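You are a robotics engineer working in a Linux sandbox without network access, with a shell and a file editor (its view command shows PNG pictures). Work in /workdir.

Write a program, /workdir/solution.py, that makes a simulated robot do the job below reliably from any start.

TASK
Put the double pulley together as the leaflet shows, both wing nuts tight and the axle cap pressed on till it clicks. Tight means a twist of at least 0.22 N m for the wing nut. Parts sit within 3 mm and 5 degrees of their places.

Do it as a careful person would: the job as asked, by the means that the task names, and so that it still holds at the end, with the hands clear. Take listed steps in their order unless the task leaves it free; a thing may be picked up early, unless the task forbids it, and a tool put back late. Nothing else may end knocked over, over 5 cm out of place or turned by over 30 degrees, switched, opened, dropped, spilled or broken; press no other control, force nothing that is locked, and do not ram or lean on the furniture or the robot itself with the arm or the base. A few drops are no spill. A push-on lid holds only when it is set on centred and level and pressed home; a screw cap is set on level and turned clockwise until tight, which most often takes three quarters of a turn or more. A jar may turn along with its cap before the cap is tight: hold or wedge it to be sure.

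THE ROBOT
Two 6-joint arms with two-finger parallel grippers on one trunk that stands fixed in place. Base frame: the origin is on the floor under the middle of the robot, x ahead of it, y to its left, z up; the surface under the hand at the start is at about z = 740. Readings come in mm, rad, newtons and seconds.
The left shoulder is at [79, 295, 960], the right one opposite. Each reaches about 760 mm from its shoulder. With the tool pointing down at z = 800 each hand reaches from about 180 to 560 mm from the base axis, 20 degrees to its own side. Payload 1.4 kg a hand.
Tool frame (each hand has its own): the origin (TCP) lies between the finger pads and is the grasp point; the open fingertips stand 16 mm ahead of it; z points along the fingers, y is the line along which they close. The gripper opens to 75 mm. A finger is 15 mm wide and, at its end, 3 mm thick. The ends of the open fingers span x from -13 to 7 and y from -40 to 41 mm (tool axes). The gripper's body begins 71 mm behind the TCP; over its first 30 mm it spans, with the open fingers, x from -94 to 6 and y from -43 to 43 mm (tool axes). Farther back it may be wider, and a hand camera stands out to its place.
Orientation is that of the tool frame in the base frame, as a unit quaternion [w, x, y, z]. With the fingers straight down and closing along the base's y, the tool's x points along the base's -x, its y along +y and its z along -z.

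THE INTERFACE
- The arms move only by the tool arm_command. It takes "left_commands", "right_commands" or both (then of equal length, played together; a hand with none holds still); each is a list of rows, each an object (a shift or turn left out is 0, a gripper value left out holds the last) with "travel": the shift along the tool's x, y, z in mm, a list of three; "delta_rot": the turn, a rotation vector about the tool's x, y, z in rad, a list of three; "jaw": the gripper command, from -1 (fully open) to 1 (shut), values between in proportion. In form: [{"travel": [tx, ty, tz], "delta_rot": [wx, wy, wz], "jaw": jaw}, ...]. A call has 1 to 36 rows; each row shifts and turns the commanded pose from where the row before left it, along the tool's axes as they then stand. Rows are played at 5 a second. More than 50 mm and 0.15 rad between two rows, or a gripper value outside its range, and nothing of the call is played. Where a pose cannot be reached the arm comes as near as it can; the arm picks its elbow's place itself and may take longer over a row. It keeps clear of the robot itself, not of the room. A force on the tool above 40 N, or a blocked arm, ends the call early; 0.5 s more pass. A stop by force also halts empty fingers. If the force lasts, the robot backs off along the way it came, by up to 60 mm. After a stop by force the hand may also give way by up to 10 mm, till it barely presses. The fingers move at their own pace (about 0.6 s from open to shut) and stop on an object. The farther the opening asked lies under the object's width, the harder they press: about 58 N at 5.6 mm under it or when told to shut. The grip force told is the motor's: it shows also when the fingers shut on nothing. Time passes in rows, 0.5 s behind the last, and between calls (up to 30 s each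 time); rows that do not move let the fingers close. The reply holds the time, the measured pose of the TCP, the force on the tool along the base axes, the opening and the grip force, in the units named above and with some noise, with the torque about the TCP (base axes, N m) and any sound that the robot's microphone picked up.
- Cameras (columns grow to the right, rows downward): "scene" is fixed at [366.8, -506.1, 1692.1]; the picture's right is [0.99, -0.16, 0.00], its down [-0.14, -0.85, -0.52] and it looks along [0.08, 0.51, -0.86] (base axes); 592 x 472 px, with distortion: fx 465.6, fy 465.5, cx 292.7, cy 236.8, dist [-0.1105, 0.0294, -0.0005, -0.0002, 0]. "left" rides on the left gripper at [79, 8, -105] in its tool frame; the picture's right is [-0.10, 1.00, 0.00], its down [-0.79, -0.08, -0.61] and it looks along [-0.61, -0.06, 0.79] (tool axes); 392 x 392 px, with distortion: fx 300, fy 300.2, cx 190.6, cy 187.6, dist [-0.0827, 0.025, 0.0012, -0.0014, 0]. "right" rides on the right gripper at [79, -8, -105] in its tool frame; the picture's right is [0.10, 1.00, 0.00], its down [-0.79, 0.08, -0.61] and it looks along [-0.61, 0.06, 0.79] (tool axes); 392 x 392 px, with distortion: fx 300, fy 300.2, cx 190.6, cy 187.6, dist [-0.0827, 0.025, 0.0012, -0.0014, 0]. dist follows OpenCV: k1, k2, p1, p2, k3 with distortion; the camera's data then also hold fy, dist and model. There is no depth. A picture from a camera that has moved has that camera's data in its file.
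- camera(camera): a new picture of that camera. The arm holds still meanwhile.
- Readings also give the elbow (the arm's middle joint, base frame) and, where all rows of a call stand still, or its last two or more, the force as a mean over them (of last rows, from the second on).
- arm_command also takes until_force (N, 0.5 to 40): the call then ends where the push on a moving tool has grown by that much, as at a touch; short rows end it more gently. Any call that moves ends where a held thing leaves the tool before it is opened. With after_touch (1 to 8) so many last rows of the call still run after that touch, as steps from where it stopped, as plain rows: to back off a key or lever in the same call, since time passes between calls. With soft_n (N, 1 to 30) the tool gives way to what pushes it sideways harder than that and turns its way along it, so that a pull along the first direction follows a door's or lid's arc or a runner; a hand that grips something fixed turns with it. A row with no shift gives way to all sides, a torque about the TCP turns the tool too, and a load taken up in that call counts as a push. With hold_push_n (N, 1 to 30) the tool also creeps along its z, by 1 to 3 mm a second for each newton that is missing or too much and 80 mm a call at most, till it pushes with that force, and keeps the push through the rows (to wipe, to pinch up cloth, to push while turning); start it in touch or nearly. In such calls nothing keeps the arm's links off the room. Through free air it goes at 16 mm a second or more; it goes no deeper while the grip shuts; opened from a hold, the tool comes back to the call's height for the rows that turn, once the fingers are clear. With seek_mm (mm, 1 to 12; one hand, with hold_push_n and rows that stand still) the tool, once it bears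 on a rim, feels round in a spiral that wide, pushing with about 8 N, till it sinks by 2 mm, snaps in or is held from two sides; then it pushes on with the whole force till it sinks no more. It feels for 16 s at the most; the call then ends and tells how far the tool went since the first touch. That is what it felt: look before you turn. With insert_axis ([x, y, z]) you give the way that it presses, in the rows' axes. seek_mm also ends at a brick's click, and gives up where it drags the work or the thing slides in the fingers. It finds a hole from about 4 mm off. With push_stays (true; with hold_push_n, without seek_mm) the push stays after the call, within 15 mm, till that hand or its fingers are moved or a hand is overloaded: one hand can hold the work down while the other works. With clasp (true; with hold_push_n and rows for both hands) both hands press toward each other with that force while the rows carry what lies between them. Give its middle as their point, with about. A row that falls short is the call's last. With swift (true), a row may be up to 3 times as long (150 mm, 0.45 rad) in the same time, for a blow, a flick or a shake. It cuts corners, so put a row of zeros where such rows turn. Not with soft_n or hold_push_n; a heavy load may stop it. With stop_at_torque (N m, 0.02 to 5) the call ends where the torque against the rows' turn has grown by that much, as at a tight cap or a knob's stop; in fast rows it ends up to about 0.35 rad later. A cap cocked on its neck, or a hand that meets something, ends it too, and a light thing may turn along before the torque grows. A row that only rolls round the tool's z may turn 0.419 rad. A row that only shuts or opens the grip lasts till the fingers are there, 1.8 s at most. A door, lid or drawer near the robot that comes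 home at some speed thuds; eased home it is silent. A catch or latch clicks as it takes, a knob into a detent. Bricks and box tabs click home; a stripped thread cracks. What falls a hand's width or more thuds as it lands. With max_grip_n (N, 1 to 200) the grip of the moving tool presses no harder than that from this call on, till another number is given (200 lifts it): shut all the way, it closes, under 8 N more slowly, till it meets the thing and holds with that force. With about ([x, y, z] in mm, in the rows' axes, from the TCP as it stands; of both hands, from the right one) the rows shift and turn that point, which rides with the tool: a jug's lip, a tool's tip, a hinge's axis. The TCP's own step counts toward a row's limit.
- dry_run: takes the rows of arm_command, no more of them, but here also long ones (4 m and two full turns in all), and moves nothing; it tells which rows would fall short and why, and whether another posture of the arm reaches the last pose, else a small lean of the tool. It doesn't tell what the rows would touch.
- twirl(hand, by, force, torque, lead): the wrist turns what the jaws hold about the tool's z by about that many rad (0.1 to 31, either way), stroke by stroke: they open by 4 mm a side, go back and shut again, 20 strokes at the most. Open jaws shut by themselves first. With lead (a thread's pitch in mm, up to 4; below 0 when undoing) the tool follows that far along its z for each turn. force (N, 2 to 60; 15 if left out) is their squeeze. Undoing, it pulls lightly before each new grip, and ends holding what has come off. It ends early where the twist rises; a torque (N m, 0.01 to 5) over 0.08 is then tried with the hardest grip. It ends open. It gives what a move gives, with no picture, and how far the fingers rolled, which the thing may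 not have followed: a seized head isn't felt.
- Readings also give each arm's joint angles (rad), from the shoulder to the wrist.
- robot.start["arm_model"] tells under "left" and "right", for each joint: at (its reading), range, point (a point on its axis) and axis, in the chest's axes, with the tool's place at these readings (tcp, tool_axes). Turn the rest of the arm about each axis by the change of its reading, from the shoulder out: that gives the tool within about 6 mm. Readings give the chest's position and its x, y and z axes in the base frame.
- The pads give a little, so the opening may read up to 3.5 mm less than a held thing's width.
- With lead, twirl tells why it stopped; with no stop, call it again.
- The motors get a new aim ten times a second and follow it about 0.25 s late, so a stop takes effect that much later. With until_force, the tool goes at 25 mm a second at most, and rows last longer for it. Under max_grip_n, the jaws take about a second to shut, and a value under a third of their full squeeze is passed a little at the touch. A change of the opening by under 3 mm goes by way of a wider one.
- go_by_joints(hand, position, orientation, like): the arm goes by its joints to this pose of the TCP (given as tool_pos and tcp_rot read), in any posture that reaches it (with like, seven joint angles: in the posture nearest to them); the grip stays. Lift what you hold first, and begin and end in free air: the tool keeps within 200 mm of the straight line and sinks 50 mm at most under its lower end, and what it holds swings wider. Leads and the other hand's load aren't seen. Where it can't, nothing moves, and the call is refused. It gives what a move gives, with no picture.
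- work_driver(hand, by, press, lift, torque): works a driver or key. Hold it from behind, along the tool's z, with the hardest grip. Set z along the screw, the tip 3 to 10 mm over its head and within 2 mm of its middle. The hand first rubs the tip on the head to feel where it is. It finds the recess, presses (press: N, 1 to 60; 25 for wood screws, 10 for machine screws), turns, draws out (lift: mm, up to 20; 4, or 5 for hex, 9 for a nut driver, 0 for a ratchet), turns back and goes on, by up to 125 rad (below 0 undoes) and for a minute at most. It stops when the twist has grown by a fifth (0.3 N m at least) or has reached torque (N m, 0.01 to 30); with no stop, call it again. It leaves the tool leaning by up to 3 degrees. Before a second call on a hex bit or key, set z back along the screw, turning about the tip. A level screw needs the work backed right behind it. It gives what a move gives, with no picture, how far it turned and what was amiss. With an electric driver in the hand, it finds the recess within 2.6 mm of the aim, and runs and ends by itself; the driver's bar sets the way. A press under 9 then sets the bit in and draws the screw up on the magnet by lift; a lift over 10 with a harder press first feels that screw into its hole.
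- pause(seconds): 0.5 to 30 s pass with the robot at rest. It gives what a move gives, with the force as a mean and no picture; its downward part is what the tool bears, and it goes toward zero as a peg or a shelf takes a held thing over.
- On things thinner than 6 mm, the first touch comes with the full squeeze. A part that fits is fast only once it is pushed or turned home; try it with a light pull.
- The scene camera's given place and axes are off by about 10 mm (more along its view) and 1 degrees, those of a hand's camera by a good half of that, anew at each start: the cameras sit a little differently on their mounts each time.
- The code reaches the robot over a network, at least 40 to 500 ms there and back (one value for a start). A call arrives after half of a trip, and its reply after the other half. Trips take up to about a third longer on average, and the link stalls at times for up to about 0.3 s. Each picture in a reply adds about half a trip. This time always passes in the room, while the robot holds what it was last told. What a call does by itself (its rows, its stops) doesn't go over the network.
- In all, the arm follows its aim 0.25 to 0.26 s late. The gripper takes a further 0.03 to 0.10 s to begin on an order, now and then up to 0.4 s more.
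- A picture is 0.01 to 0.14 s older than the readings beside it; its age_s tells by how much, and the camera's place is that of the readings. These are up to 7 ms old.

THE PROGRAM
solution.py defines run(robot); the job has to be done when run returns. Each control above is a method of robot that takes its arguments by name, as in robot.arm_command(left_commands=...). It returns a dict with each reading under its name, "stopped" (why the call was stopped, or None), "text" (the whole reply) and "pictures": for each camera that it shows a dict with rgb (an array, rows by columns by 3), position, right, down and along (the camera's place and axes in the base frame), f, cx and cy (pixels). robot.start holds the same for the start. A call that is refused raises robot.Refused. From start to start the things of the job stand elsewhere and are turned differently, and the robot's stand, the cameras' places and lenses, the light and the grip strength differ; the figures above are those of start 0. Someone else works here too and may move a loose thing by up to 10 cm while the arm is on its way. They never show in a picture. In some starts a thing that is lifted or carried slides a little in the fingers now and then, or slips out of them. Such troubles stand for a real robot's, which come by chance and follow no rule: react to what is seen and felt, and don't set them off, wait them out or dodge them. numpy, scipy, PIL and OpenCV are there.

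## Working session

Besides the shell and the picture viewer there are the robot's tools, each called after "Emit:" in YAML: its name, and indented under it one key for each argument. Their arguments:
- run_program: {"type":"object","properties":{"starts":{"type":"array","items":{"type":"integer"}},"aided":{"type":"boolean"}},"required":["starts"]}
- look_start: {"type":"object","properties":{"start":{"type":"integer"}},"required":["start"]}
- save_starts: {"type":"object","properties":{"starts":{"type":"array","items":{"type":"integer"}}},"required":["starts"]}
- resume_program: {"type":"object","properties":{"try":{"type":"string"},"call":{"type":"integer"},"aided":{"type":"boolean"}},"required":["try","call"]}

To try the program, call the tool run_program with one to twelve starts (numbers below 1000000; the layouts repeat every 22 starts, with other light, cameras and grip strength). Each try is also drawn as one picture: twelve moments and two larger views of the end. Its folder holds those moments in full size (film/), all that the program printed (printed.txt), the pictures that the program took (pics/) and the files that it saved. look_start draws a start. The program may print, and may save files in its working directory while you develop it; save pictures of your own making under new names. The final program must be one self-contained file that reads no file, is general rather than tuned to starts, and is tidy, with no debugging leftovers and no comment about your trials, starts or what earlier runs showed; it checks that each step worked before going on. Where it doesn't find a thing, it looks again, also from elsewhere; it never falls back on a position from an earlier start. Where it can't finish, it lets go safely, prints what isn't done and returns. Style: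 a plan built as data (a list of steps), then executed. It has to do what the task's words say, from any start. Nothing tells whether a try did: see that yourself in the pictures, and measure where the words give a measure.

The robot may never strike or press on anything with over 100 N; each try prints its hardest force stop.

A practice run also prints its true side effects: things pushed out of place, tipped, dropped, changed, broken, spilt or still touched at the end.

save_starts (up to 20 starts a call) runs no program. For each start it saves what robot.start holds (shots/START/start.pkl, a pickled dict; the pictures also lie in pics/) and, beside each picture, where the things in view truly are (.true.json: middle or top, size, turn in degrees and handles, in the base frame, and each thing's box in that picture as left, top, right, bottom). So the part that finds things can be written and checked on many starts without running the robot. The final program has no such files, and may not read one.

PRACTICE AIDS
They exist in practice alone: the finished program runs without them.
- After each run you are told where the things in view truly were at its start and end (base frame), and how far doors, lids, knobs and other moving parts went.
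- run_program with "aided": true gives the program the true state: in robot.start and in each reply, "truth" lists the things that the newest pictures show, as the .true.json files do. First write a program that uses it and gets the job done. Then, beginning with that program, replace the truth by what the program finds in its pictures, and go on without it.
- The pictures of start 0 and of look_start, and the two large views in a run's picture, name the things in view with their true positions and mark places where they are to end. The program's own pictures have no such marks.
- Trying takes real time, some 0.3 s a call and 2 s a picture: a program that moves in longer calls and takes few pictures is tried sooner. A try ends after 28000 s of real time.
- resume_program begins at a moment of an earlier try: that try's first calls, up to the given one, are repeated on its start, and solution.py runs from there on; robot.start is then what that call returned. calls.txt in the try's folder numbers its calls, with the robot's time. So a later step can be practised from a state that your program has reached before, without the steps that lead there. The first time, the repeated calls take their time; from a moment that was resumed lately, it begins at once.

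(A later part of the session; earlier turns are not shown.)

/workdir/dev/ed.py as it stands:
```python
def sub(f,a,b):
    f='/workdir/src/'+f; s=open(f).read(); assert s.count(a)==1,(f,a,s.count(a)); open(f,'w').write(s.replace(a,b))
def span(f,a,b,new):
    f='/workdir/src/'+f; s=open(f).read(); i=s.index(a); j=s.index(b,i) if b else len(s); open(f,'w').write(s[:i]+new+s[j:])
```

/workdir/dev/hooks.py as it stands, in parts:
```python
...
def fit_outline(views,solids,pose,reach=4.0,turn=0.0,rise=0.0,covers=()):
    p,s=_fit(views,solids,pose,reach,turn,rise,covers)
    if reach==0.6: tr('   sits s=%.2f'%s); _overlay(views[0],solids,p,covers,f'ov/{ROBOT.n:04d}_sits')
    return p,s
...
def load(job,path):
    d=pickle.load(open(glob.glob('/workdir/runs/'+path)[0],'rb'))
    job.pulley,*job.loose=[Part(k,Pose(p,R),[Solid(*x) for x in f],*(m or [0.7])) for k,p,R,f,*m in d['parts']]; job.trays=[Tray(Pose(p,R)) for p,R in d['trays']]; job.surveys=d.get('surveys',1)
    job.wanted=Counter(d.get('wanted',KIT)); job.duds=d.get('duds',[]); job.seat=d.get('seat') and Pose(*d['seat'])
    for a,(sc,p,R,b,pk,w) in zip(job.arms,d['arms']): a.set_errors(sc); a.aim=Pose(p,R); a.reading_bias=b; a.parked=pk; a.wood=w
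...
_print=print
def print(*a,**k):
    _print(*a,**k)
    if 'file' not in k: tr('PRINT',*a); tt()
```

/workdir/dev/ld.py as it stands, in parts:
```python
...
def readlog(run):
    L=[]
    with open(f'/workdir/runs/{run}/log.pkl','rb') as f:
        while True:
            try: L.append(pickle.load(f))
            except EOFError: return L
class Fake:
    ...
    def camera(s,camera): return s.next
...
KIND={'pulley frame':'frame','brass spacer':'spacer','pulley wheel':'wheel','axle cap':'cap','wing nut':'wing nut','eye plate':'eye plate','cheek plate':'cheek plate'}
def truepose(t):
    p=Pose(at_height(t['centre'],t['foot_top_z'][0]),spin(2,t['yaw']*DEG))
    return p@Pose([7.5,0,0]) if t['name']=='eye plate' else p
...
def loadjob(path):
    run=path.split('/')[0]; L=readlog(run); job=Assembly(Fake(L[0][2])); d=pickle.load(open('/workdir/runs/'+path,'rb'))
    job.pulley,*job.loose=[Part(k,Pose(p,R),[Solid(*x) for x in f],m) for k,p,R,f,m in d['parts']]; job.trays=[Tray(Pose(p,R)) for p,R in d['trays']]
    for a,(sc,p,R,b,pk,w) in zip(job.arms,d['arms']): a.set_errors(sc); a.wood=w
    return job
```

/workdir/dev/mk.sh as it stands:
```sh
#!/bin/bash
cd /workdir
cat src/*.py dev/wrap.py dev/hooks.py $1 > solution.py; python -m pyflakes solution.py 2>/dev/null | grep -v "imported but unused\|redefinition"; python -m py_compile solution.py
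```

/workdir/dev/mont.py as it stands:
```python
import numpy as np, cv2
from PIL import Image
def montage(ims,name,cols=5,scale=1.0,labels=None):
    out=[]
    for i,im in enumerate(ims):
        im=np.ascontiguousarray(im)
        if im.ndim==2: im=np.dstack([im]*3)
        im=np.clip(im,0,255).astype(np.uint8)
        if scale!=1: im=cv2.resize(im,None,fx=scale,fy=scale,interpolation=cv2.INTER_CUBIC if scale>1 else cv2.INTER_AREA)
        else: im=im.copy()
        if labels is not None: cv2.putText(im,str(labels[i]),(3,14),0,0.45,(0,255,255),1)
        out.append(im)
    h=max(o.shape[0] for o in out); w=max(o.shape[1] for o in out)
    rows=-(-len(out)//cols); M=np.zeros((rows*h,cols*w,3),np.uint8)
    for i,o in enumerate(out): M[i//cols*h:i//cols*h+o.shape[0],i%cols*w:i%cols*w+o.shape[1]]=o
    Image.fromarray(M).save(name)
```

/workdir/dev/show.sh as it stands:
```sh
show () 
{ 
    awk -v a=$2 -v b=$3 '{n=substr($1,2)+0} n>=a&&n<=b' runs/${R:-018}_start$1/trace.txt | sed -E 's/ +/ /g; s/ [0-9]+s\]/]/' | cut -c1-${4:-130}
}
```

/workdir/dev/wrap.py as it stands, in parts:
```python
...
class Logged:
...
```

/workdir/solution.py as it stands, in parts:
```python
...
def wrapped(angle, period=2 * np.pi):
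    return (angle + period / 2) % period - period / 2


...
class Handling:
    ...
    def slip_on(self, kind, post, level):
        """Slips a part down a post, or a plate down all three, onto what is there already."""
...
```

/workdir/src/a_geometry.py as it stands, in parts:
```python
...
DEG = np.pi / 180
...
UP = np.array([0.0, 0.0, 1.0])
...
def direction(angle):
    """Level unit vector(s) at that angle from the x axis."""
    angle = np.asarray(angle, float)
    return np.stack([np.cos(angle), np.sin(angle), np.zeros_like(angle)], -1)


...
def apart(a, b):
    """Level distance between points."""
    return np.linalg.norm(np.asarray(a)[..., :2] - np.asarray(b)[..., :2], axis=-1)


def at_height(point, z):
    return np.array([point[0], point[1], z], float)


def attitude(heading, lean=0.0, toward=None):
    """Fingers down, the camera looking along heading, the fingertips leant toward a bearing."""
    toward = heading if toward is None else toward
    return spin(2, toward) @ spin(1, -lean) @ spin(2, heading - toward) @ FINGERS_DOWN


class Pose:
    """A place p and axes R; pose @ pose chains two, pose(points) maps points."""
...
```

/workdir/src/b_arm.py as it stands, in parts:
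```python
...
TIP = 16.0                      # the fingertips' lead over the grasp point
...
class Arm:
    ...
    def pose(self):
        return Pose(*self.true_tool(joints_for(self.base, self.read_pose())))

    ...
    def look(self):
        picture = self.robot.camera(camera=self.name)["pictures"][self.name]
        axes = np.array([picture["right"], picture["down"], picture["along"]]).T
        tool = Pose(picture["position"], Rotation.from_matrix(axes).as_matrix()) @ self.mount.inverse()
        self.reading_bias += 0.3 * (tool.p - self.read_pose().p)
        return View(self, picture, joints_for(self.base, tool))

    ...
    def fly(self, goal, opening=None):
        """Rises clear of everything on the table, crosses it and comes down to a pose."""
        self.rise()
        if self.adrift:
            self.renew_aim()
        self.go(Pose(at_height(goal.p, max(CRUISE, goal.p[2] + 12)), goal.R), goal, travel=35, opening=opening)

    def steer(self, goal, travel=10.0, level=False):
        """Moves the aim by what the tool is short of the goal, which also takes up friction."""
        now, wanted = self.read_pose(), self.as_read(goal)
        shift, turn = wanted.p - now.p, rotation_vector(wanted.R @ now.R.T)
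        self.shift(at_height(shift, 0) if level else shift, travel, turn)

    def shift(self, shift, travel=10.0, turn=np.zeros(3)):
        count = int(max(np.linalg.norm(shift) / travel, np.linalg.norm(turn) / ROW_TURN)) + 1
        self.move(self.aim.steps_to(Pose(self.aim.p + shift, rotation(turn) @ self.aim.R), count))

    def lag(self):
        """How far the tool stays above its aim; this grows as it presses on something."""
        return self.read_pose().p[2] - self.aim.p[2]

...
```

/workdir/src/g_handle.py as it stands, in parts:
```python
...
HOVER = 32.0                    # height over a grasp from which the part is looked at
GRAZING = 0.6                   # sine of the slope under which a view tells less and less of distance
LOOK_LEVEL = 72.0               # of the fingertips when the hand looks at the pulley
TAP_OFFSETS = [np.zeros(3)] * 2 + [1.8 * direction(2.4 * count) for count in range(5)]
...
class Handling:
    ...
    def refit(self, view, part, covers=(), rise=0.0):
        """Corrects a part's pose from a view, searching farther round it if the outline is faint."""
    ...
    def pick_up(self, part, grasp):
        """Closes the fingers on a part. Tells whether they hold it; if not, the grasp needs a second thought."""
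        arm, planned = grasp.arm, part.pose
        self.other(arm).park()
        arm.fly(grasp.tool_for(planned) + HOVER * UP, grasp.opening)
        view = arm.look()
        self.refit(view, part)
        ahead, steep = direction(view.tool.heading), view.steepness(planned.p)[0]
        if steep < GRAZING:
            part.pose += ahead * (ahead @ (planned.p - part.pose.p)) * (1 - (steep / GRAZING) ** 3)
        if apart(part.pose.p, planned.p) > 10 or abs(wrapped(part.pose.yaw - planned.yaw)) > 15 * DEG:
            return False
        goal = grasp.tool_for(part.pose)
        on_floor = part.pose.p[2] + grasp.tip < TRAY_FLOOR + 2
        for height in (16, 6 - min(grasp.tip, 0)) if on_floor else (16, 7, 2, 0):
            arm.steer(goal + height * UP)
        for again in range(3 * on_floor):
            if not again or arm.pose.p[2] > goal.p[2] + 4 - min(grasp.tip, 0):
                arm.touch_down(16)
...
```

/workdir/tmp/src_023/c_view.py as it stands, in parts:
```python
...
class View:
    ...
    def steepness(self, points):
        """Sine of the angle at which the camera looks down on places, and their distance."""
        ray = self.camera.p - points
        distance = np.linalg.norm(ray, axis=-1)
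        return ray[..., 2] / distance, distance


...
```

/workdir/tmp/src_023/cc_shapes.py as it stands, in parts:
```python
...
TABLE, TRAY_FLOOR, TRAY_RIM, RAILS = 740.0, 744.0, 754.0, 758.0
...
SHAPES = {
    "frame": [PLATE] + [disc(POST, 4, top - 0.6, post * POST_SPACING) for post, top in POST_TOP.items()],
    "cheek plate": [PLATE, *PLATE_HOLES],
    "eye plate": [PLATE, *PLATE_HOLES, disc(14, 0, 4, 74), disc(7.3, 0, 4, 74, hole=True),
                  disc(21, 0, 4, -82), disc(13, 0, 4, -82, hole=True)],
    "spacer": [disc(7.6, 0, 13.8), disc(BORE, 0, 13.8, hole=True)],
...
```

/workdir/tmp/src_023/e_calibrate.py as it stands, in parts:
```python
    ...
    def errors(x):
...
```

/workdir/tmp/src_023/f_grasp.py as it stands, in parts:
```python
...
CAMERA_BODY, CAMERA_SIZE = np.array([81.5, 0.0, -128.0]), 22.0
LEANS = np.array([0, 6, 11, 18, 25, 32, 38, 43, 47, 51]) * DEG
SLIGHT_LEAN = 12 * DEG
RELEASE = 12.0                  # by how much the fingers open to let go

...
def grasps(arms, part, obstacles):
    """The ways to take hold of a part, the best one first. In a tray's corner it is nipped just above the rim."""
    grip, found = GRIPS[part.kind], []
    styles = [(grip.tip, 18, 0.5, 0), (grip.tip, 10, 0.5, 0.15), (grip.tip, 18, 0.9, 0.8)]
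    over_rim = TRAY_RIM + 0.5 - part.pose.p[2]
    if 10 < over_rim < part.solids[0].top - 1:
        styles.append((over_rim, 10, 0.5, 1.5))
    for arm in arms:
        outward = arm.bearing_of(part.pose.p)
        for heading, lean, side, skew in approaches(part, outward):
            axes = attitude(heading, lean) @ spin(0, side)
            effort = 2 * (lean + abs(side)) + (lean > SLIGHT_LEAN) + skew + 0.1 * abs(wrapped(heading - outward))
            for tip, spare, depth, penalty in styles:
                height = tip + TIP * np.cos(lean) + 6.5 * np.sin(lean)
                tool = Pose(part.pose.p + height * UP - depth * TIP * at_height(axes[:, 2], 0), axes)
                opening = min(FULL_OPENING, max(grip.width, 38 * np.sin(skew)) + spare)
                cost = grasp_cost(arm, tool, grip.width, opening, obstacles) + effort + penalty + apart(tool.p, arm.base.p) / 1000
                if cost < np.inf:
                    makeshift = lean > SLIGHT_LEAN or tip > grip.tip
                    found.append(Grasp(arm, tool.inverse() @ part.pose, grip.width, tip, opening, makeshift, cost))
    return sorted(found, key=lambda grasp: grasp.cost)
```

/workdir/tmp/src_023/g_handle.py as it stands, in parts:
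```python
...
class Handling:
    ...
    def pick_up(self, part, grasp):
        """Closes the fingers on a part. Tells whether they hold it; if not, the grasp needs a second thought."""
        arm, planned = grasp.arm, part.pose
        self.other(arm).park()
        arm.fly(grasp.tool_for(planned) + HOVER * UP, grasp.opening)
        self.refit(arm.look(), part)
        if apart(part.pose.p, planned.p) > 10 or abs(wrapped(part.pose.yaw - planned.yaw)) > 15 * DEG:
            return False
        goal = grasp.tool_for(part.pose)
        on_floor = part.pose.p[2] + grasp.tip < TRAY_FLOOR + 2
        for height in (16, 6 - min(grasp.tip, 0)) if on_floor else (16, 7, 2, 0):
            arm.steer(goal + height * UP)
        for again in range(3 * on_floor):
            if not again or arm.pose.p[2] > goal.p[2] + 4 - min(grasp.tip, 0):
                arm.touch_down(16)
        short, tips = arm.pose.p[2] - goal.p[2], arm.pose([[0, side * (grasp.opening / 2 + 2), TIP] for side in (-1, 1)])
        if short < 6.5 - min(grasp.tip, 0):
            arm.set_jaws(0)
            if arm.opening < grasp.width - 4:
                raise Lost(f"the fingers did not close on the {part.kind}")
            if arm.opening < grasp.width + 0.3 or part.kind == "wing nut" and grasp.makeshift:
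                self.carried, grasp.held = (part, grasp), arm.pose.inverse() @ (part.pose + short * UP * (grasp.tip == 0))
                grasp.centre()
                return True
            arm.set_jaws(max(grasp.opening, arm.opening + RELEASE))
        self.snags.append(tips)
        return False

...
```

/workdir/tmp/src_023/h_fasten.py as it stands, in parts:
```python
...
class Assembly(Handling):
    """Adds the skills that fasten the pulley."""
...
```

View /workdir/tmp/a.png

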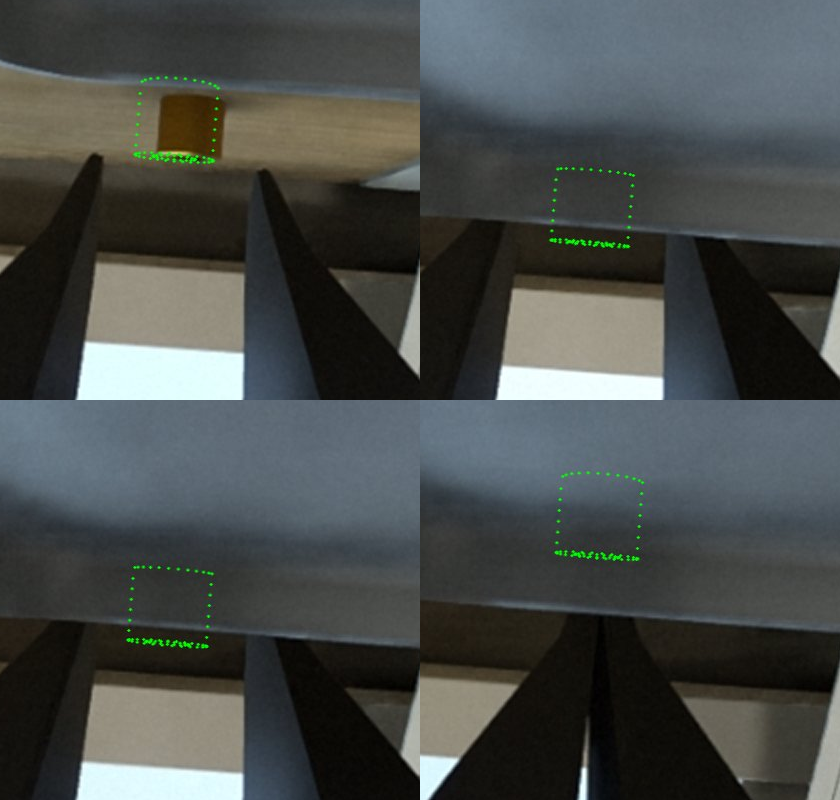

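```bash
cd /workdir && cat > dev/b4.py <<'E'
exec(open('/workdir/dev/ld.py').read())
import re
for run in sorted(glob.glob('/workdir/runs/023_start*'))+sorted(glob.glob('/workdir/runs/019_start*')):
    T=open(run+'/trace.txt').read().split('\n'); name=os.path.basename(run); L=None
    for i,l in enumerate(T):
        m=re.match(r'\[(\d+) .*pick_up (.*) (left|right) held.*lean (\d+)',l)
        if not m or int(m[4])<30: continue
        f=next((x for x in T[i:i+9] if ' fit ' in x),None)
        if not f: continue
        n=int(f[1:].split()[0]); L=L or readlog(name)
        ck=max((int(p.split('_')[-1][:-4]) for p in glob.glob(run+'/ck_*') if int(p.split('_')[-1][:-4])<=n))
        job=loadjob(f'{name}/ck_{ck}.pkl'); a=job.arms[m[3]=='right']; a.reply=L[n-1][2]; a.robot.next=L[n][2]; v=a.look()
        kind=m[2]; p=np.array([float(x) for x in re.search(r'fit [a-z ]+\[(.*?)\]',f)[1].split()])
        tr_=[t for k in (n,n-1) for t in L[k][2].get('truth',[]) if KIND.get(t['name'])==kind]
        if not tr_: continue
        t=min(tr_,key=lambda t:apart(t['centre'],p)); tp=truepose(t)
        if kind not in('spacer','cap','wheel','wing nut'): continue
        ray=(tp.p-v.camera.p); ray/=np.linalg.norm(ray); side=np.cross(UP,ray); side/=np.linalg.norm(side); up=np.cross(ray,side)
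        best=max((fit_outline([v],SHAPES[kind],tp+(d*ray+u*up),(1,3),0,0) for d in range(-15,31,3) for u in np.arange(-8,8.1,1)),key=lambda f:f[1])
        e=best[0].p-tp.p
        print(name,kind,m[3],'lean',m[4],'true',tp.p,'level fit err',(p-tp.p)[:2],'free: along %.1f up %.1f side %.1f s %.2f'%(e@ray,e@up,e@side,best[1]),'zero3 %.1f'%np.degrees(a.errors['zero'][3]),'camz %.0f'%a.errors['camera_shift'][2])
E
python dev/b4.py
```

```text
023_start44 spacer right lean 51 true [ 727. -213.  740.] level fit err [-7.55  0.09] free: along -14.7 up 8.1 side -2.8 s 0.20 zero3 -4.6 camz 9
023_start45 wing nut left lean 43 true [632. -41. 740.] level fit err [0.79 1.6 ] free: along 5.6 up -0.2 side 1.7 s 0.57 zero3 3.0 camz -8
023_start47 spacer right lean 32 true [ 678. -333.  740.] level fit err [0.28 2.85] free: along 6.4 up 0.3 side 3.1 s 0.61 zero3 -1.3 camz 4
023_start47 wing nut right lean 51 true [665.   1. 740.] level fit err [-0.68  1.57] free: along -6.5 up -2.2 side -0.1 s 0.42 zero3 -1.3 camz 4
023_start49 spacer left lean 43 true [645.   8. 740.] level fit err [-0.56  4.78] free: along -10.5 up -2.8 side 3.6 s 0.47 zero3 -0.8 camz 2
023_start49 spacer right lean 38 true [ 678. -139.  740.] level fit err [-1.49  1.29] free: along 2.4 up -0.4 side 1.7 s 0.65 zero3 -0.7 camz -3
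023_start49 wheel left lean 32 true [643. 194. 740.] level fit err [-0.72  0.6 ] free: along -0.6 up -0.5 side 0.4 s 0.72 zero3 -0.8 camz 2
023_start50 spacer left lean 32 true [640.  73. 740.] level fit err [-1.01  1.39] free: along 0.1 up -0.9 side 0.8 s 0.69 zero3 0.2 camz 1
023_start50 spacer left lean 38 true [649.  27. 740.] level fit err [-1.29  1.64] free: along -0.0 up -1.0 side 0.8 s 0.70 zero3 0.2 camz 1
023_start50 spacer right lean 43 true [ 684. -167.  740.] level fit err [1.72 0.97] free: along 3.2 up 1.1 side 0.1 s 0.62 zero3 -4.1 camz -7
023_start50 cap right lean 43 true [ 696. -256.  740.] level fit err [ 3.91 -2.24] free: along 5.2 up 1.6 side -3.0 s 0.72 zero3 -4.1 camz -7
023_start54 spacer right lean 43 true [ 704. -475.  740.] level fit err [1.74 1.42] free: along 2.6 up 0.8 side 2.0 s 0.70 zero3 0.2 camz 8
023_start56 spacer left lean 38 true [652.  66. 740.] level fit err [-3.67  2.75] free: along -0.1 up -2.1 side 1.6 s 0.66 zero3 1.3 camz -5
023_start56 spacer right lean 51 true [ 732. -155.  740.] level fit err [-3.97 -4.36] free: along 1.4 up -1.7 side -2.1 s 0.58 zero3 -0.2 camz 8
023_start56 wheel right lean 47 true [656. -43. 740.] level fit err [-0.48 -3.58] free: along -1.0 up -1.5 side -0.6 s 0.60 zero3 -0.2 camz 8
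023_start57 spacer right lean 32 true [ 670. -234.  740.] level fit err [-1.89 -0.76] free: along 2.2 up -0.6 side -0.4 s 0.65 zero3 -1.1 camz -2
023_start57 wing nut right lean 32 true [ 613. -184.  740.] level fit err [ 0.02 -0.22] free: along 2.0 up 0.3 side -0.3 s 0.54 zero3 -1.1 camz -2
023_start57 wing nut right lean 32 true [ 613. -184.  740.] level fit err [ 0.29 -0.59] free: along 5.5 up 0.6 side -0.6 s 0.52 zero3 -1.1 camz -2
023_start58 spacer right lean 38 true [642. -52. 740.] level fit err [-1.03 -1.55] free: along 0.3 up -0.8 side -0.8 s 0.63 zero3 0.4 camz -7
023_start58 spacer right lean 32 true [ 642. -150.  740.] level fit err [-1.51  1.49] free: along 0.5 up -0.6 side 1.9 s 0.61 zero3 0.4 camz -7
023_start61 spacer right lean 43 true [ 721. -197.  740.] level fit err [ 2.14 -0.06] free: along -0.7 up 0.6 side -1.5 s 0.62 zero3 2.4 camz -1
023_start61 cap right lean 32 true [ 676. -354.  740.] level fit err [-7.27  0.22] free: along 3.3 up 0.2 side 0.6 s 0.68 zero3 2.4 camz -1
019_start0 spacer right lean 38 true [581.  10. 740.] level fit err [2.03 1.23] free: along -3.9 up 2.5 side -2.1 s 0.53 zero3 -5.0 camz -11
019_start0 spacer right lean 43 true [581.  10. 740.] level fit err [1.72 4.53] free: along -11.7 up 8.2 side 0.5 s 0.24 zero3 -5.0 camz -11
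019_start0 spacer left lean 51 true [581.  10. 740.] level fit err [-3.98 -1.33] free: along -9.7 up -2.3 side -3.7 s 0.58 zero3 2.1 camz -5
019_start0 spacer left lean 51 true [591.   0. 740.] level fit err [-4.   -0.92] free: along 3.0 up -1.0 side -3.6 s 0.61 zero3 2.1 camz -5
019_start0 spacer left lean 51 true [591.   0. 740.] level fit err [-3.82  0.34] free: along 2.5 up -1.2 side -3.0 s 0.66 zero3 2.1 camz -5
019_start0 spacer right lean 51 true [ 727. -213.  740.] level fit err [ 1.11 -2.97] free: along 4.5 up -3.2 side -2.8 s 0.53 zero3 -5.0 camz -11
019_start15 wing nut right lean 32 true [ 662. -401.  740.] level fit err [-5.38 -1.63] free: along -8.6 up -3.6 side -1.0 s 0.45 zero3 0.2 camz 4
019_start16 wheel left lean 32 true [651. 105. 740.] level fit err [-0.81 -0.98] free: along 0.2 up 0.2 side -1.3 s 0.71 zero3 0.6 camz -1
019_start16 wing nut right lean 32 true [576.   1. 740.] level fit err [-0.89 -0.25] free: along 2.7 up -0.2 side 0.1 s 0.47 zero3 0.8 camz 9
019_start18 spacer right lean 43 true [657. -22. 740.] level fit err [-0.37 -3.  ] free: along 2.9 up -1.0 side -2.4 s 0.57 zero3 0.0 camz -5
019_start18 spacer right lean 43 true [685. -81. 740.] level fit err [-2.   -1.13] free: along 2.5 up -1.3 side -0.2 s 0.63 zero3 0.0 camz -5
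019_start18 wheel right lean 32 true [ 676. -230.  740.] level fit err [-2.36 -2.5 ] free: along 0.4 up -1.7 side -1.9 s 0.63 zero3 0.0 camz -5
019_start19 spacer left lean 32 true [603.  12. 740.] level fit err [-1.57  0.87] free: along 0.2 up -0.8 side 0.0 s 0.66 zero3 -0.1 camz 7
019_start19 spacer right lean 38 true [650. -54. 740.] level fit err [-1.6  -0.97] free: along 2.4 up -0.4 side -0.0 s 0.71 zero3 3.5 camz 3
019_start19 wheel right lean 38 true [ 716. -312.  740.] level fit err [ 1.87 -1.08] free: along 4.2 up 1.8 side -0.3 s 0.67 zero3 3.5 camz 3
019_start19 wing nut right lean 43 true [657. -10. 740.] level fit err [-2.82 -0.61] free: along 3.1 up -1.0 side 1.1 s 0.53 zero3 3.5 camz 3
019_start19 cap right lean 32 true [ 647. -441.  740.] level fit err [1.54 1.65] free: along 0.2 up 4.1 side 2.2 s 0.68 zero3 3.5 camz 3
019_start2 spacer left lean 32 true [629.  41. 740.] level fit err [-2.25  3.69] free: along -0.2 up -2.2 side 1.8 s 0.70 zero3 0.7 camz -2
019_start2 wing nut left lean 32 true [608. 105. 740.] level fit err [-0.01  2.94] free: along -7.3 up -0.1 side 2.2 s 0.46 zero3 0.7 camz -2
019_start2 wing nut right lean 43 true [671. -72. 740.] level fit err [1.11 1.  ] free: along -9.6 up -0.3 side 0.4 s 0.41 zero3 -1.6 camz 4
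019_start26 wing nut left lean 47 true [629.  -9. 740.] level fit err [-1.   -0.17] free: along -0.7 up -0.3 side -0.9 s 0.59 zero3 -0.6 camz -0
019_start34 spacer left lean 38 true [652.  66. 740.] level fit err [-5.39  2.67] free: along 0.4 up -2.7 side 1.8 s 0.63 zero3 1.6 camz 9
019_start34 spacer left lean 38 true [652.  66. 740.] level fit err [-3.75  4.75] free: along 2.4 up -2.4 side 0.3 s 0.74 zero3 1.6 camz 9
019_start34 spacer right lean 51 true [ 732. -155.  740.] level fit err [-6.58 -1.05] free: along -3.2 up -2.1 side -1.1 s 0.54 zero3 0.5 camz 1
019_start34 spacer right lean 47 true [ 732. -155.  740.] level fit err [-7.37 -3.08] free: along 0.0 up -2.0 side -0.6 s 0.59 zero3 0.5 camz 1
019_start34 wheel left lean 51 true [656. -43. 740.] level fit err [-1.08  0.78] free: along 3.3 up -1.9 side -1.0 s 0.55 zero3 1.6 camz 9
019_start7 spacer right lean 32 true [430. -91. 740.] level fit err [-0.28 -0.91] free: along -3.2 up -0.2 side -0.8 s 0.61 zero3 -2.7 camz -5
019_start7 wheel right lean 32 true [ 639. -247.  744.] level fit err [-0.59 -2.3 ] free: along -0.6 up -0.5 side -2.2 s 0.61 zero3 -2.7 camz -5
019_start7 wheel left lean 32 true [642. 130. 740.] level fit err [ 0.08 -0.5 ] free: along 2.4 up 0.4 side -0.5 s 0.75 zero3 -1.0 camz 4
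019_start7 wing nut right lean 38 true [ 653. -389.  740.] level fit err [ 2.54 -3.33] free: along -5.4 up 1.4 side -1.5 s 0.45 zero3 -2.7 camz -5
019_start9 spacer right lean 32 true [638. -89. 740.] level fit err [-0.7  -0.83] free: along -0.0 up -0.0 side -0.4 s 0.63 zero3 0.7 camz -5
```

```bash
cd /workdir && cat > /tmp/e.py <<'E'
exec(open('dev/ed.py').read())
sub('g_handle.py','''        view = arm.look()
        self.refit(view, part)
        ahead, steep = direction(view.tool.heading), view.steepness(planned.p)[0]
        if steep < GRAZING:
            part.pose += ahead * (ahead @ (planned.p - part.pose.p)) * (1 - (steep / GRAZING) ** 3)
''','''        self.refit(arm.look(), part)
''')
sub('g_handle.py','''GRAZING = 0.6                   # sine of the slope under which a view tells less and less of distance
''','')
E
python /tmp/e.py && cat > dev/x13.py <<'E'
def run(robot):
    global ROBOT
    ROBOT=robot=Logged(robot); job=Assembly(robot); load(job,'023_start44/ck_383.pkl')
    a=job.arms[1]
    for lean in (38,47,51,53,55,57,60):
        L=lean*DEG; h=TIP*np.cos(L)+6.5*np.sin(L)
        goal=Pose(at_height(a.base.p+(530+3.2*(lean-38))*direction(-15*DEG),TABLE+h),attitude(-15*DEG,L))
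        a.fly(goal+45*UP,34); a.steer(goal+30*UP)
        o=[]
        for _ in range(12):
            a.shift(-4*UP,travel=2.1); o.append((round(a.pose.p[2]-goal.p[2],1),round(a.lag(),1)))
            if len(o)>3 and o[-1][1]>np.median([x[1] for x in o[:3]])+8: break
        _print(lean,'true lean %.1f'%np.degrees(np.arccos(-a.pose.R[2,2])),' '.join('%.1f/%.1f'%x for x in o))
        v=a.look(); cv2.imwrite(f'see_{lean}.png',v.rgb[:,:,::-1])
        a.shift(30*UP)
E
dev/mk.sh dev/x13.py
```

```text
(no output)
```

Emit:
resume_program:
  try: "023_start44"
  call: 383

```text
start 44: the program ran to its end; ended at 737 s after 104 calls; force stops 0; side effects: none; picture: runs/033_start44/film.png
truly, at the start (base frame, mm): pulley frame middle [412.0, 30.0, 766.0], turned -177.0 degrees; pulley wheel middle [523.0, -76.0, 750.0], turned 42.0 degrees; cheek plate middle [552.0, 434.0, 760.0], turned -102.0 degrees; eye plate middle [450.0, 457.0, 760.0], turned -102.0 degrees; brass spacer middle [403.0, -255.0, 751.0], turned 84.0 degrees; brass spacer middle [536.0, 76.0, 747.0], turned -2.0 degrees; pulley wheel middle [436.0, -58.0, 750.0], turned -102.0 degrees; brass spacer middle [727.0, -213.0, 747.0], turned 64.0 degrees; brass spacer middle [429.0, -331.0, 747.0], turned -45.0 degrees; wing nut middle [522.0, 9.0, 750.0], turned -27.0 degrees; wing nut middle [420.0, -130.0, 754.0], turned -161.0 degrees; axle cap middle [585.0, 237.0, 747.0], turned -179.0 degrees; plate tray middle [503.0, 441.0, 749.0], turned -102.0 degrees; wheel tray middle [518.0, -147.0, 747.0], turned -90.0 degrees
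truly, at the end (base frame, mm): pulley frame middle [299.0, 1.0, 766.0], turned -89.0 degrees; pulley wheel middle [493.0, -56.0, 750.0], turned 50.0 degrees; cheek plate middle [552.0, 434.0, 760.0], turned -102.0 degrees; eye plate middle [299.0, -7.0, 760.0], turned 91.0 degrees; brass spacer middle [727.0, -213.0, 747.0], turned 64.0 degrees; brass spacer middle [300.0, -50.0, 769.0], turned -43.0 degrees; wing nut middle [522.0, 9.0, 750.0], turned -27.0 degrees; wing nut middle [403.0, -126.0, 754.0], turned -153.0 degrees; axle cap middle [585.0, 237.0, 747.0], turned -179.0 degrees; plate tray middle [503.0, 441.0, 749.0], turned -102.0 degrees; wheel tray middle [504.0, -132.0, 747.0], turned -83.0 degrees
38 true lean 38.0 26.9/6.1 21.0/4.4 17.3/4.6 12.3/3.8 9.3/4.8 4.8/4.3 0.0/3.6 0.3/7.9 -0.4/11.2 -0.5/15.1
47 true lean 47.6 28.3/3.7 24.7/4.1 20.7/4.1 16.9/4.4 12.6/4.1 9.0/4.6 4.0/3.7 -0.2/3.5 -0.7/7.0 -0.8/10.8 -1.1/14.5
51 true lean 51.6 25.0/1.8 22.2/3.0 17.5/2.3 14.5/3.4 10.1/3.0 5.6/2.6 1.2/2.2 -1.1/4.0 -1.4/7.6 -1.5/11.4
53 true lean 54.0 26.7/3.5 22.7/3.6 19.9/4.8 14.5/3.5 11.1/4.1 4.9/2.0 1.7/2.8 -1.1/4.0 -0.9/8.2 -1.8/11.2 -2.0/14.9
55 true lean 54.9 28.6/4.7 25.0/5.2 20.3/4.5 14.5/2.8 10.2/2.6 6.5/2.9 2.4/2.9 -0.7/3.8 -1.5/7.0 -1.6/10.9 -1.8/14.7
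57 true lean 56.8 26.7/4.9 23.2/5.4 17.5/3.8 12.8/3.2 9.1/3.6 4.6/3.1 4.5/7.0 4.5/11.0 3.8/14.4
60 true lean 60.1 26.4/4.5 21.3/3.5 19.2/5.4 13.1/3.4 12.7/7.0 12.6/10.9 13.0/15.3
```

```bash
cd /workdir && cat > /tmp/e.py <<'E'
exec(open('dev/ed.py').read())
sub('f_grasp.py','''43, 47, 51]) * DEG
SLIGHT_LEAN = 12 * DEG
''','''43, 47, 51, 54, 56]) * DEG
SLIGHT_LEAN = 12 * DEG
STEEP_LEAN = 53 * DEG           # beyond this the camera comes close to the table
''')
sub('f_grasp.py','''            effort = 2 * (lean + abs(side)) + (lean > SLIGHT_LEAN) + skew + 0.1 * abs(wrapped(heading - outward))
''','''            effort = 2 * (lean + abs(side)) + (lean > SLIGHT_LEAN) + 7 * max(0, lean - STEEP_LEAN)
            effort += skew + 0.1 * abs(wrapped(heading - outward))
''')
E
python /tmp/e.py && cat > dev/x13.py <<'E'
def run(robot):
    global ROBOT
    ROBOT=robot=Logged(robot); job=Assembly(robot); load(job,'023_start44/ck_383.pkl')
    try: job.slip_on("spacer",1,22)
    except Trouble as t: _print(t)
E
dev/mk.sh dev/x13.py; grep -c STEEP_LEAN solution.py
```

```text
2
```

Emit:
resume_program:
  try: "023_start44"
  call: 383

```text
start 44: the program ran to its end; ended at 684 s after 42 calls; force stops 0; side effects: none; picture: runs/034_start44/film.png
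truly, at the start (base frame, mm): pulley frame middle [412.0, 30.0, 766.0], turned -177.0 degrees; pulley wheel middle [523.0, -76.0, 750.0], turned 42.0 degrees; cheek plate middle [552.0, 434.0, 760.0], turned -102.0 degrees; eye plate middle [450.0, 457.0, 760.0], turned -102.0 degrees; brass spacer middle [403.0, -255.0, 751.0], turned 84.0 degrees; brass spacer middle [536.0, 76.0, 747.0], turned -2.0 degrees; pulley wheel middle [436.0, -58.0, 750.0], turned -102.0 degrees; brass spacer middle [727.0, -213.0, 747.0], turned 64.0 degrees; brass spacer middle [429.0, -331.0, 747.0], turned -45.0 degrees; wing nut middle [522.0, 9.0, 750.0], turned -27.0 degrees; wing nut middle [420.0, -130.0, 754.0], turned -161.0 degrees; axle cap middle [585.0, 237.0, 747.0], turned -179.0 degrees; plate tray middle [503.0, 441.0, 749.0], turned -102.0 degrees; wheel tray middle [518.0, -147.0, 747.0], turned -90.0 degrees
truly, at the end (base frame, mm): pulley frame middle [298.0, 0.0, 766.0], turned -88.0 degrees; pulley wheel middle [493.0, -56.0, 750.0], turned 50.0 degrees; cheek plate middle [552.0, 434.0, 760.0], turned -102.0 degrees; eye plate middle [298.0, -8.0, 760.0], turned 92.0 degrees; pulley wheel middle [299.0, 0.0, 750.0], turned -117.0 degrees; brass spacer middle [297.0, 50.0, 769.0], turned -90.0 degrees; brass spacer middle [300.0, -50.0, 769.0], turned -43.0 degrees; wing nut middle [522.0, 9.0, 750.0], turned -27.0 degrees; wing nut middle [403.0, -126.0, 754.0], turned -153.0 degrees; axle cap middle [585.0, 237.0, 747.0], turned -179.0 degrees; wheel tray middle [504.0, -132.0, 747.0], turned -83.0 degrees; plate tray middle [503.0, 441.0, 749.0], turned -102.0 degrees
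```

```bash
cd /workdir && sed -E 's/ +/ /g' runs/034_start44/trace.txt | cut -c1-130 | head -30
```

```text
[0 0s] pick_up spacer right held [ 8.06 0. 13.85] lean 54 cost 3.69
[1 608s] r rise 4 [295.38 -51.17 847.35] h-3.7 lag [-1.42 -0.6 -2.42] F [-0.5 -0.6 0.4] Mz -0.01 w 27.7 
[2 615s] r fly 33 [ 715.34 -211.92 787.74] h-2.3 lag [-2.65 1.79 1.08] F [-1. 0.3 0.5] Mz 0.0 w 33.6 
[3 615s] fit spacer [ 723.71 -215.98 740. ] 0.0 d [-0.68 -1.92 0. ] 0.0 s=0.46 
[4 617s] r steer 6 [ 719.53 -214.71 774.84] h-2.8 lag [-0.18 2.68 5.15] F [ 0.3 -0.1 0.4] Mz -0.02 w 33.6 
[5 619s] r steer 6 [ 717.16 -216.24 760.42] h-2.6 lag [-0.3 2.13 4.95] F [-0.7 1.1 -0.3] Mz -0.01 w 33.6 
[6 621s] r touch_down 6 [ 717.49 -216.15 755.91] h-2.6 lag [-0. 2.23 4.45] F [-0.3 0.2 0.2] Mz 0.02 w 33.6 
[7 622s] r touch_down 6 [ 717.51 -216.26 753.3 ] h-2.6 lag [-0. 2.13 5.85] F [ 0.4 -0.5 2. ] Mz -0.04 w 33.6 
[8 624s] r touch_down 6 [ 718.1 -216.06 753. ] h-2.6 lag [0.6 2.33 9.55] F [-2.8 -0.4 2.5] Mz 0.0 w 33.6 
[9 626s] r pick_up 5 [ 717.91 -216.07 753.11] h-2.6 lag [0.4 2.33 9.65] F [-1.7 0.2 2.3] Mz -0.09 w 13.7 
[9 626s] put_down spacer right held [ 8.51 0. 13.39] lean 54 cost 3.69
[10 629s] r rise 10 [ 714.93 -214.8 837.96] h-2.5 lag [ -3.39 1.19 -11.73] F [0.5 0.8 0.5] Mz 0.03 w 13.7 
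[11 635s] r fly 29 [ 325.98 -184.56 780.34] h63.7 lag [-1.43 0.56 0.51] F [ 0.1 -0.8 -0.3] Mz -0.02 w 13.7 
[12 636s] r steer 3 [ 325.11 -185.56 759.24] h64.1 lag [-3.9 0.16 -1.76] F [ 0.1 0.8 -0.3] Mz -0.02 w 13.7 
[13 638s] r touch_down 3 [ 325.75 -185.57 755.75] h64.1 lag [-3.2 0.16 -1.26] F [-0.2 0.6 0.3] Mz 0.0 w 13.7 
[14 639s] r touch_down 3 [ 325.99 -185.38 752.33] h64.0 lag [-2.9 0.36 -0.66] F [-0.4 0.2 0.6] Mz -0.01 w 13.7 
[15 640s] r touch_down 3 [ 327.28 -185.15 751.55] h64.4 lag [-1.5 0.66 2.54] F [-0.6 -0.8 0.9] Mz 0.0 w 13.7 
[16 641s] r put_down 2 [ 326.06 -185.34 751.75] h64.4 lag [-2.8 0.46 -1.16] F [ 0.6 -0.2 -0.1] Mz -0.02 w 13.7 
[17 642s] r let_go 2 [ 326.44 -185.78 751.85] h64.4 lag [-2.4 0.06 -1.06] F [0. 0.5 0.8] Mz -0.01 w 26.6 
[18 644s] r let_go 4 [ 325.41 -186.5 784.06] h64.3 lag [-3.7 -0.74 -1.36] F [ 0.3 1.2 -0.8] Mz 0.0 w 26.6 
[18 644s] pick_up spacer right held [ 0. 0. 16.] lean 0 cost 0.30
[19 646s] r rise 5 [ 323.76 -187.15 847.85] h64.3 lag [-1.75 -0.63 -1.98] F [-0.2 0.8 -0.1] Mz 0.02 w 26.6 
[20 649s] r fly 15 [ 329.59 -179.21 790.45] h24.0 lag [-0.25 0.68 2.24] F [ 0.3 -0.4 0.9] Mz -0.01 w 33.6 
[21 649s] fit spacer [ 328. -175.53 740. ] 67.0 d [-1.84 4.38 0. ] 0.0 s=0.40 
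[21 649s] fit spacer [ 333.48 -172.87 740. ] 67.0 d [-0.09 0.07 0. ] 0.0 s=0.73 WIDE
[22 651s] r steer 3 [ 330.77 -175.15 771.06] h23.8 lag [-3.01 -1.53 1.64] F [-0.3 0.2 0.3] Mz -0.01 w 33.6 
[23 652s] r steer 2 [ 335.33 -171.8 761.75] h24.2 lag [-1.15 -0.52 1.28] F [-0.6 0. 0. ] Mz 0.0 w 33.6 
[24 653s] r touch_down 3 [ 336.16 -171.62 758.58] h24.2 lag [-0.35 -0.32 2.08] F [ 0.3 0.3 -0.6] Mz -0.01 w 33.6 
[25 654s] r touch_down 3 [ 336.59 -171.13 755.21] h24.2 lag [0.05 0.18 2.68] F [-1.4 -0.7 2.8] Mz -0.01 w 33.6 
[26 655s] r touch_down 3 [ 336.58 -171.02 755.21] h24.2 lag [0.05 0.28 6.68] F [-0.2 -0.3 5.4] Mz -0.01 w 33.6 
```

```bash
cd /workdir && cat > /tmp/e.py <<'E'
exec(open('dev/ed.py').read())
sub('f_grasp.py','''[(grip.tip, 18, 0.5, 0), (grip.tip, 10, 0.5, 0.15), (grip.tip, 18, 0.9, 0.8)]''','''[(grip.tip, 18, 0.35, 0), (grip.tip, 10, 0.35, 0.15), (grip.tip, 18, 0.8, 0.7)]''')
sub('f_grasp.py','''(over_rim, 10, 0.5, 1.5)''','''(over_rim, 10, 0.35, 1.5)''')
E
python /tmp/e.py; ls runs | awk -F_ '{print $1}' | uniq -c | awk '$1>1{printf "%s:%s ",$2,$1}'; echo; grep -H "left the tool" runs/*/trace.txt | sed -E 's/ +/ /g; s/runs\///; s/\/trace.txt//; s/lag.*stopped/ stopped/' | cut -c1-150; grep -h "^Trying" runs/01[5-9]_*/printed.txt runs/02[0-3]_*/printed.txt | sed 's/.*: //' | sort | uniq -c | sort -rn | head -20
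```

```text
005:3 007:12 012:3 013:4 018:12 019:12 023:12 
018_start12:[580 899s] r rise 5 [ 385.76 -180.56 848.12] h20.0  stopped in row 5 (right hand): the held thing left the tool; the commanded pose is now
019_start15:[855 1438s] r twist 14 [283.7 -54.7 812.73] h81.3  stopped in row 7 (right hand): the held thing left the tool; the commanded pose is now 
019_start20:[196 341s] l rise 6 [423.71 190.87 845.31] h-98.6  stopped in row 6 (left hand): the held thing left the tool; the commanded pose is now t
019_start20:[297 506s] l fly 16 [316.69 24.64 851.58] h-92.0  stopped in row 13 (left hand): the held thing left the tool; the commanded pose is now t
019_start20:[405 680s] r steer 2 [288.15 -1.08 807.49] h88.3  stopped in row 2 (right hand): the held thing left the tool; the commanded pose is now t
019_start26:[846 1330s] r steer 4 [ 353.34 -180.19 793.42] h23.4  stopped in row 1 (right hand): the held thing left the tool; the commanded pose is n
019_start34:[100 165s] l fly 17 [342.22 32.13 848.14] h-11.1  stopped in row 10 (left hand): the held thing left the tool; the commanded pose is now t
020_start18:[121 1212s] l run 2 [302.64 105.99 759.39] h-89.3  stopped in row 2 (left hand): the held thing left the tool; the commanded pose is now t
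023_start54:[301 558s] r fly 24 [ 426.89 -139.45 850.29] h43.5  stopped in row 8 (right hand): the held thing left the tool; the commanded pose is now
023_start55:[118 204s] r fly 21 [508.31 -35.98 843.7 ] h13.3  stopped in row 10 (right hand): the held thing left the tool; the commanded pose is now 
     28 the fingers did not close on the wing nut.
     25 the spacer is not where it was.
      6 it slipped out of the right hand.
      5 row 2 steps farther than a row can; nothing moved.
      4 the spacer is out of reach.
      4 the arm was blocked; the commanded pose is now the measured one.
      4 no wheel is to be seen.
      3 the frame is nowhere to be seen.
      3 the eye plate does not go onto its post.
      3 it slipped out of the left hand.
      2 the wing nut is not where it was.
      2 the wheel is not where it was.
      2 the spacer does not go down its post.
      2 the frame is not where it was.
      2 the fingers did not close on the spacer.
      1 no good hold was found on the spacer.
      1 no eye plate is to be seen.
      1 no cap is to be seen.
```

```bash
cd /workdir && . dev/show.sh; R=018 show 12 570 582 200 | cut -c1-200; echo; R=019 show 26 838 847 200; grep -h "SURVEY" runs/018_start12/trace.txt | tail -2 | cut -c1-400; cat runs/018_start12/printed.txt runs/019_start26/printed.txt | cut -c1-150
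```

```text
[570] r pick_up 2 [ 515.43 -304.85 760.67] h-268.0 lag [-0.17 1.49 8.29] F [-1.3 -0.6 4. ] Mz 0.04 w 35.6 
[570] put_down wing nut right held [ 2.58 0. 17.1 ] lean 18 cost 4.14
[571] r rise 7 [ 515.02 -305.13 844.41] h-268.0 lag [-0.47 -0.28 -5.55] F [-2.3 -0.3 -0.8] Mz -0.03 w 35.6 
[572] r fly 24 [ 387.39 -179.93 783.96] h20.3 lag [0.1 1.15 1.89] F [-0.4 -0.6 -0.4] Mz 0.02 w 35.6 
[573] r steer 3 [ 387.37 -181.76 763.34] h19.9 lag [0.18 0.46 1.2 ] F [-0.2 0.5 -0.7] Mz 0.01 w 35.6 
[574] r touch_down 3 [ 387.06 -181.5 758.77] h20.0 lag [-0.12 0.76 0.7 ] F [0. 0.1 0.7] Mz -0.01 w 35.6 
[575] r touch_down 3 [ 387.95 -181.52 756.54] h19.9 lag [0.78 0.76 2.5 ] F [-1.1 0.1 3.3] Mz -0.03 w 35.6 
[576] r touch_down 3 [ 388.15 -181.22 756.83] h19.9 lag [0.98 1.06 6.8 ] F [-1. -0.2 5.5] Mz -0.05 w 35.6 
[577] r put_down 2 [ 387.74 -181.02 756.64] h20.1 lag [0.58 1.26 2.6 ] F [0.2 0.4 2.6] Mz 0.0 w 35.6 
[578] r let_go 2 [ 387.74 -181.02 756.64] h20.1 lag [0.58 1.26 2.6 ] F [ 0. -0.8 3. ] Mz -0.02 w 35.6 
[579] r let_go 4 [ 385.2 -181.4 782.87] h20.1 lag [-2.02 0.66 -3.6 ] F [-0.4 -0.3 -1.2] Mz -0.01 w 35.6 
[579] pick_up wing nut right held [ 0. 0. 16.] lean 0 cost 0.51
[580] r rise 5 [ 385.76 -180.56 848.12] h20.0 lag [0. 0. 0.] F [-0.5 -0.5 -0.7] Mz -0.05 w 28.0 stopped in row 5 (right hand): the held thing left the tool; the commanded pose is now the measured one 
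[580] PRINT Trying to start a wing nut on the second post: it slipped out of the right hand.
[580] TRUTH [('pulley fr', [291.0, 0.0], 90.0, [740.0, 792.0]), ('pulley wh', [291.0, 0.0], 100.0, [744.0, 757.0]), ('cheek pla', [291.0, 1.0], 90.0, [776.0, 780.0]), ('eye plate', [291.0, -7.0], 90.0
[580] free_hands
[581] r relax 2 [ 385.76 -180.56 848.12] h20.0 lag [0. 0. 0.] F [0.4 0.2 0.3] Mz 0.03 w 28.0 
[582] r free_hands 2 [ 385.76 -180.56 848.12] h20.0 lag [0. 0. 0.] F [ 0.2 -0.1 0.8] Mz -0.02 w 40.0 

[838] fit cap [ 406.29 -154.64 744. ] 0.0 d [ 1.34 -0.08 0. ] 0.0 s=0.65 
[839] r steer 3 [ 406.53 -154.63 788.16] h23.1 lag [ 3.25 -0.75 4.68] F [ 0. -1.1 0. ] Mz 0.0 w 28.5 
[840] r steer 3 [ 405.41 -155.07 777.38] h22.8 lag [ 2.36 -1.18 4.52] F [-1.6 -0.8 0.8] Mz 0.01 w 28.5 
[841] r steer 2 [ 406.59 -154.24 771.41] h22.9 lag [ 2.66 -0.74 3.44] F [-0.6 -0.1 -0.6] Mz 0.01 w 28.5 
[842] r steer 2 [ 406.77 -154.24 770.59] h22.9 lag [ 3.15 -0.32 3.56] F [-0.1 -0.5 1.7] Mz 0.02 w 28.5 
[843] r pick_up 2 [ 406.77 -154.41 770.61] h22.8 lag [ 3.15 -0.52 3.56] F [ 0.8 0.2 -0.5] Mz 0.01 w 16.3 
[843] put_down cap right held [ 0.56 0. 26.61] lean 0 cost 3.09
[844] r rise 6 [ 406.91 -155.15 845.75] h23.1 lag [ 0.13 -0.73 -4.27] F [ 0.7 -0.1 -0.8] Mz -0.05 w 16.3 
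[845] r fly 7 [ 353.84 -179.79 794.12] h23.3 lag [3.36 0.06 2.62] F [-0.7 -0.2 0.9] Mz -0.02 w 0.0 
[846] r steer 4 [ 353.34 -180.19 793.42] h23.4 lag [0. 0. 0.] F [ 1.1 -0.5 -0.8] Mz 0.01 w 0.0 stopped in row 1 (right hand): the held thing left the tool; the commanded pose is now the measured one 
[846] PRINT Trying to set the cap on the axle: it slipped out of the right hand.
[846] TRUTH [('pulley fr', [288.0, -4.0], -100.0, [740.0, 792.0]), ('pulley wh', [288.0, -4.0], -152.0, [762.0, 775.0]), ('cheek pla', [288.0, -4.0], 80.0, [776.0, 780.0]), ('eye plate', [290.0, 4.0],
[846] free_hands
[847] r relax 2 [ 353.44 -180.19 793.32] h23.4 lag [ 0.1 0. -0.1] F [ 0.6 0.1 -0.3] Mz -0.01 w 0.0 
[1115 1714s] SURVEY frame [296   0 740] 83 m0.46; wing nut [ 364 -169  740] 24 m0.57; cap [ 226 -581  740] 0 m0.36; cap [ 544 -356  740] 0 m0.73; cap [631 336 744] 0 m0.26;
[1221 1883s] SURVEY frame [298   0 740] 80 m0.49; wing nut [ 368 -172  740] 0 m0.55; cap [ 543 -358  740] 0 m0.66; cap [ 798 -532  740] 0 m0.36;
Trying to put an upper spacer on the first post: the spacer is not where it was.
Trying to start a wing nut on the second post: it slipped out of the right hand.
Trying to start a wing nut on the second post: the wing nut is not where it was.
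Trying to tighten the first wing nut: the fingers did not close on the wing nut.
Trying to tighten the first wing nut: the fingers did not close on the wing nut.
Trying to tighten the first wing nut: the fingers did not close on the wing nut.
Trying to tighten the first wing nut: the fingers did not close on the wing nut.
Trying to tighten the first wing nut: the fingers did not close on the wing nut.
Not done: tighten the first wing nut; tighten the second wing nut; set the cap on the axle; press the cap till it clicks.
Trying to tighten the first wing nut: the fingers did not close on the wing nut.
Trying to set the cap on the axle: no cap is to be seen.
Trying to set the cap on the axle: it slipped out of the right hand.
The pulley is put together, its wing nuts are tight and its cap has clicked.
```

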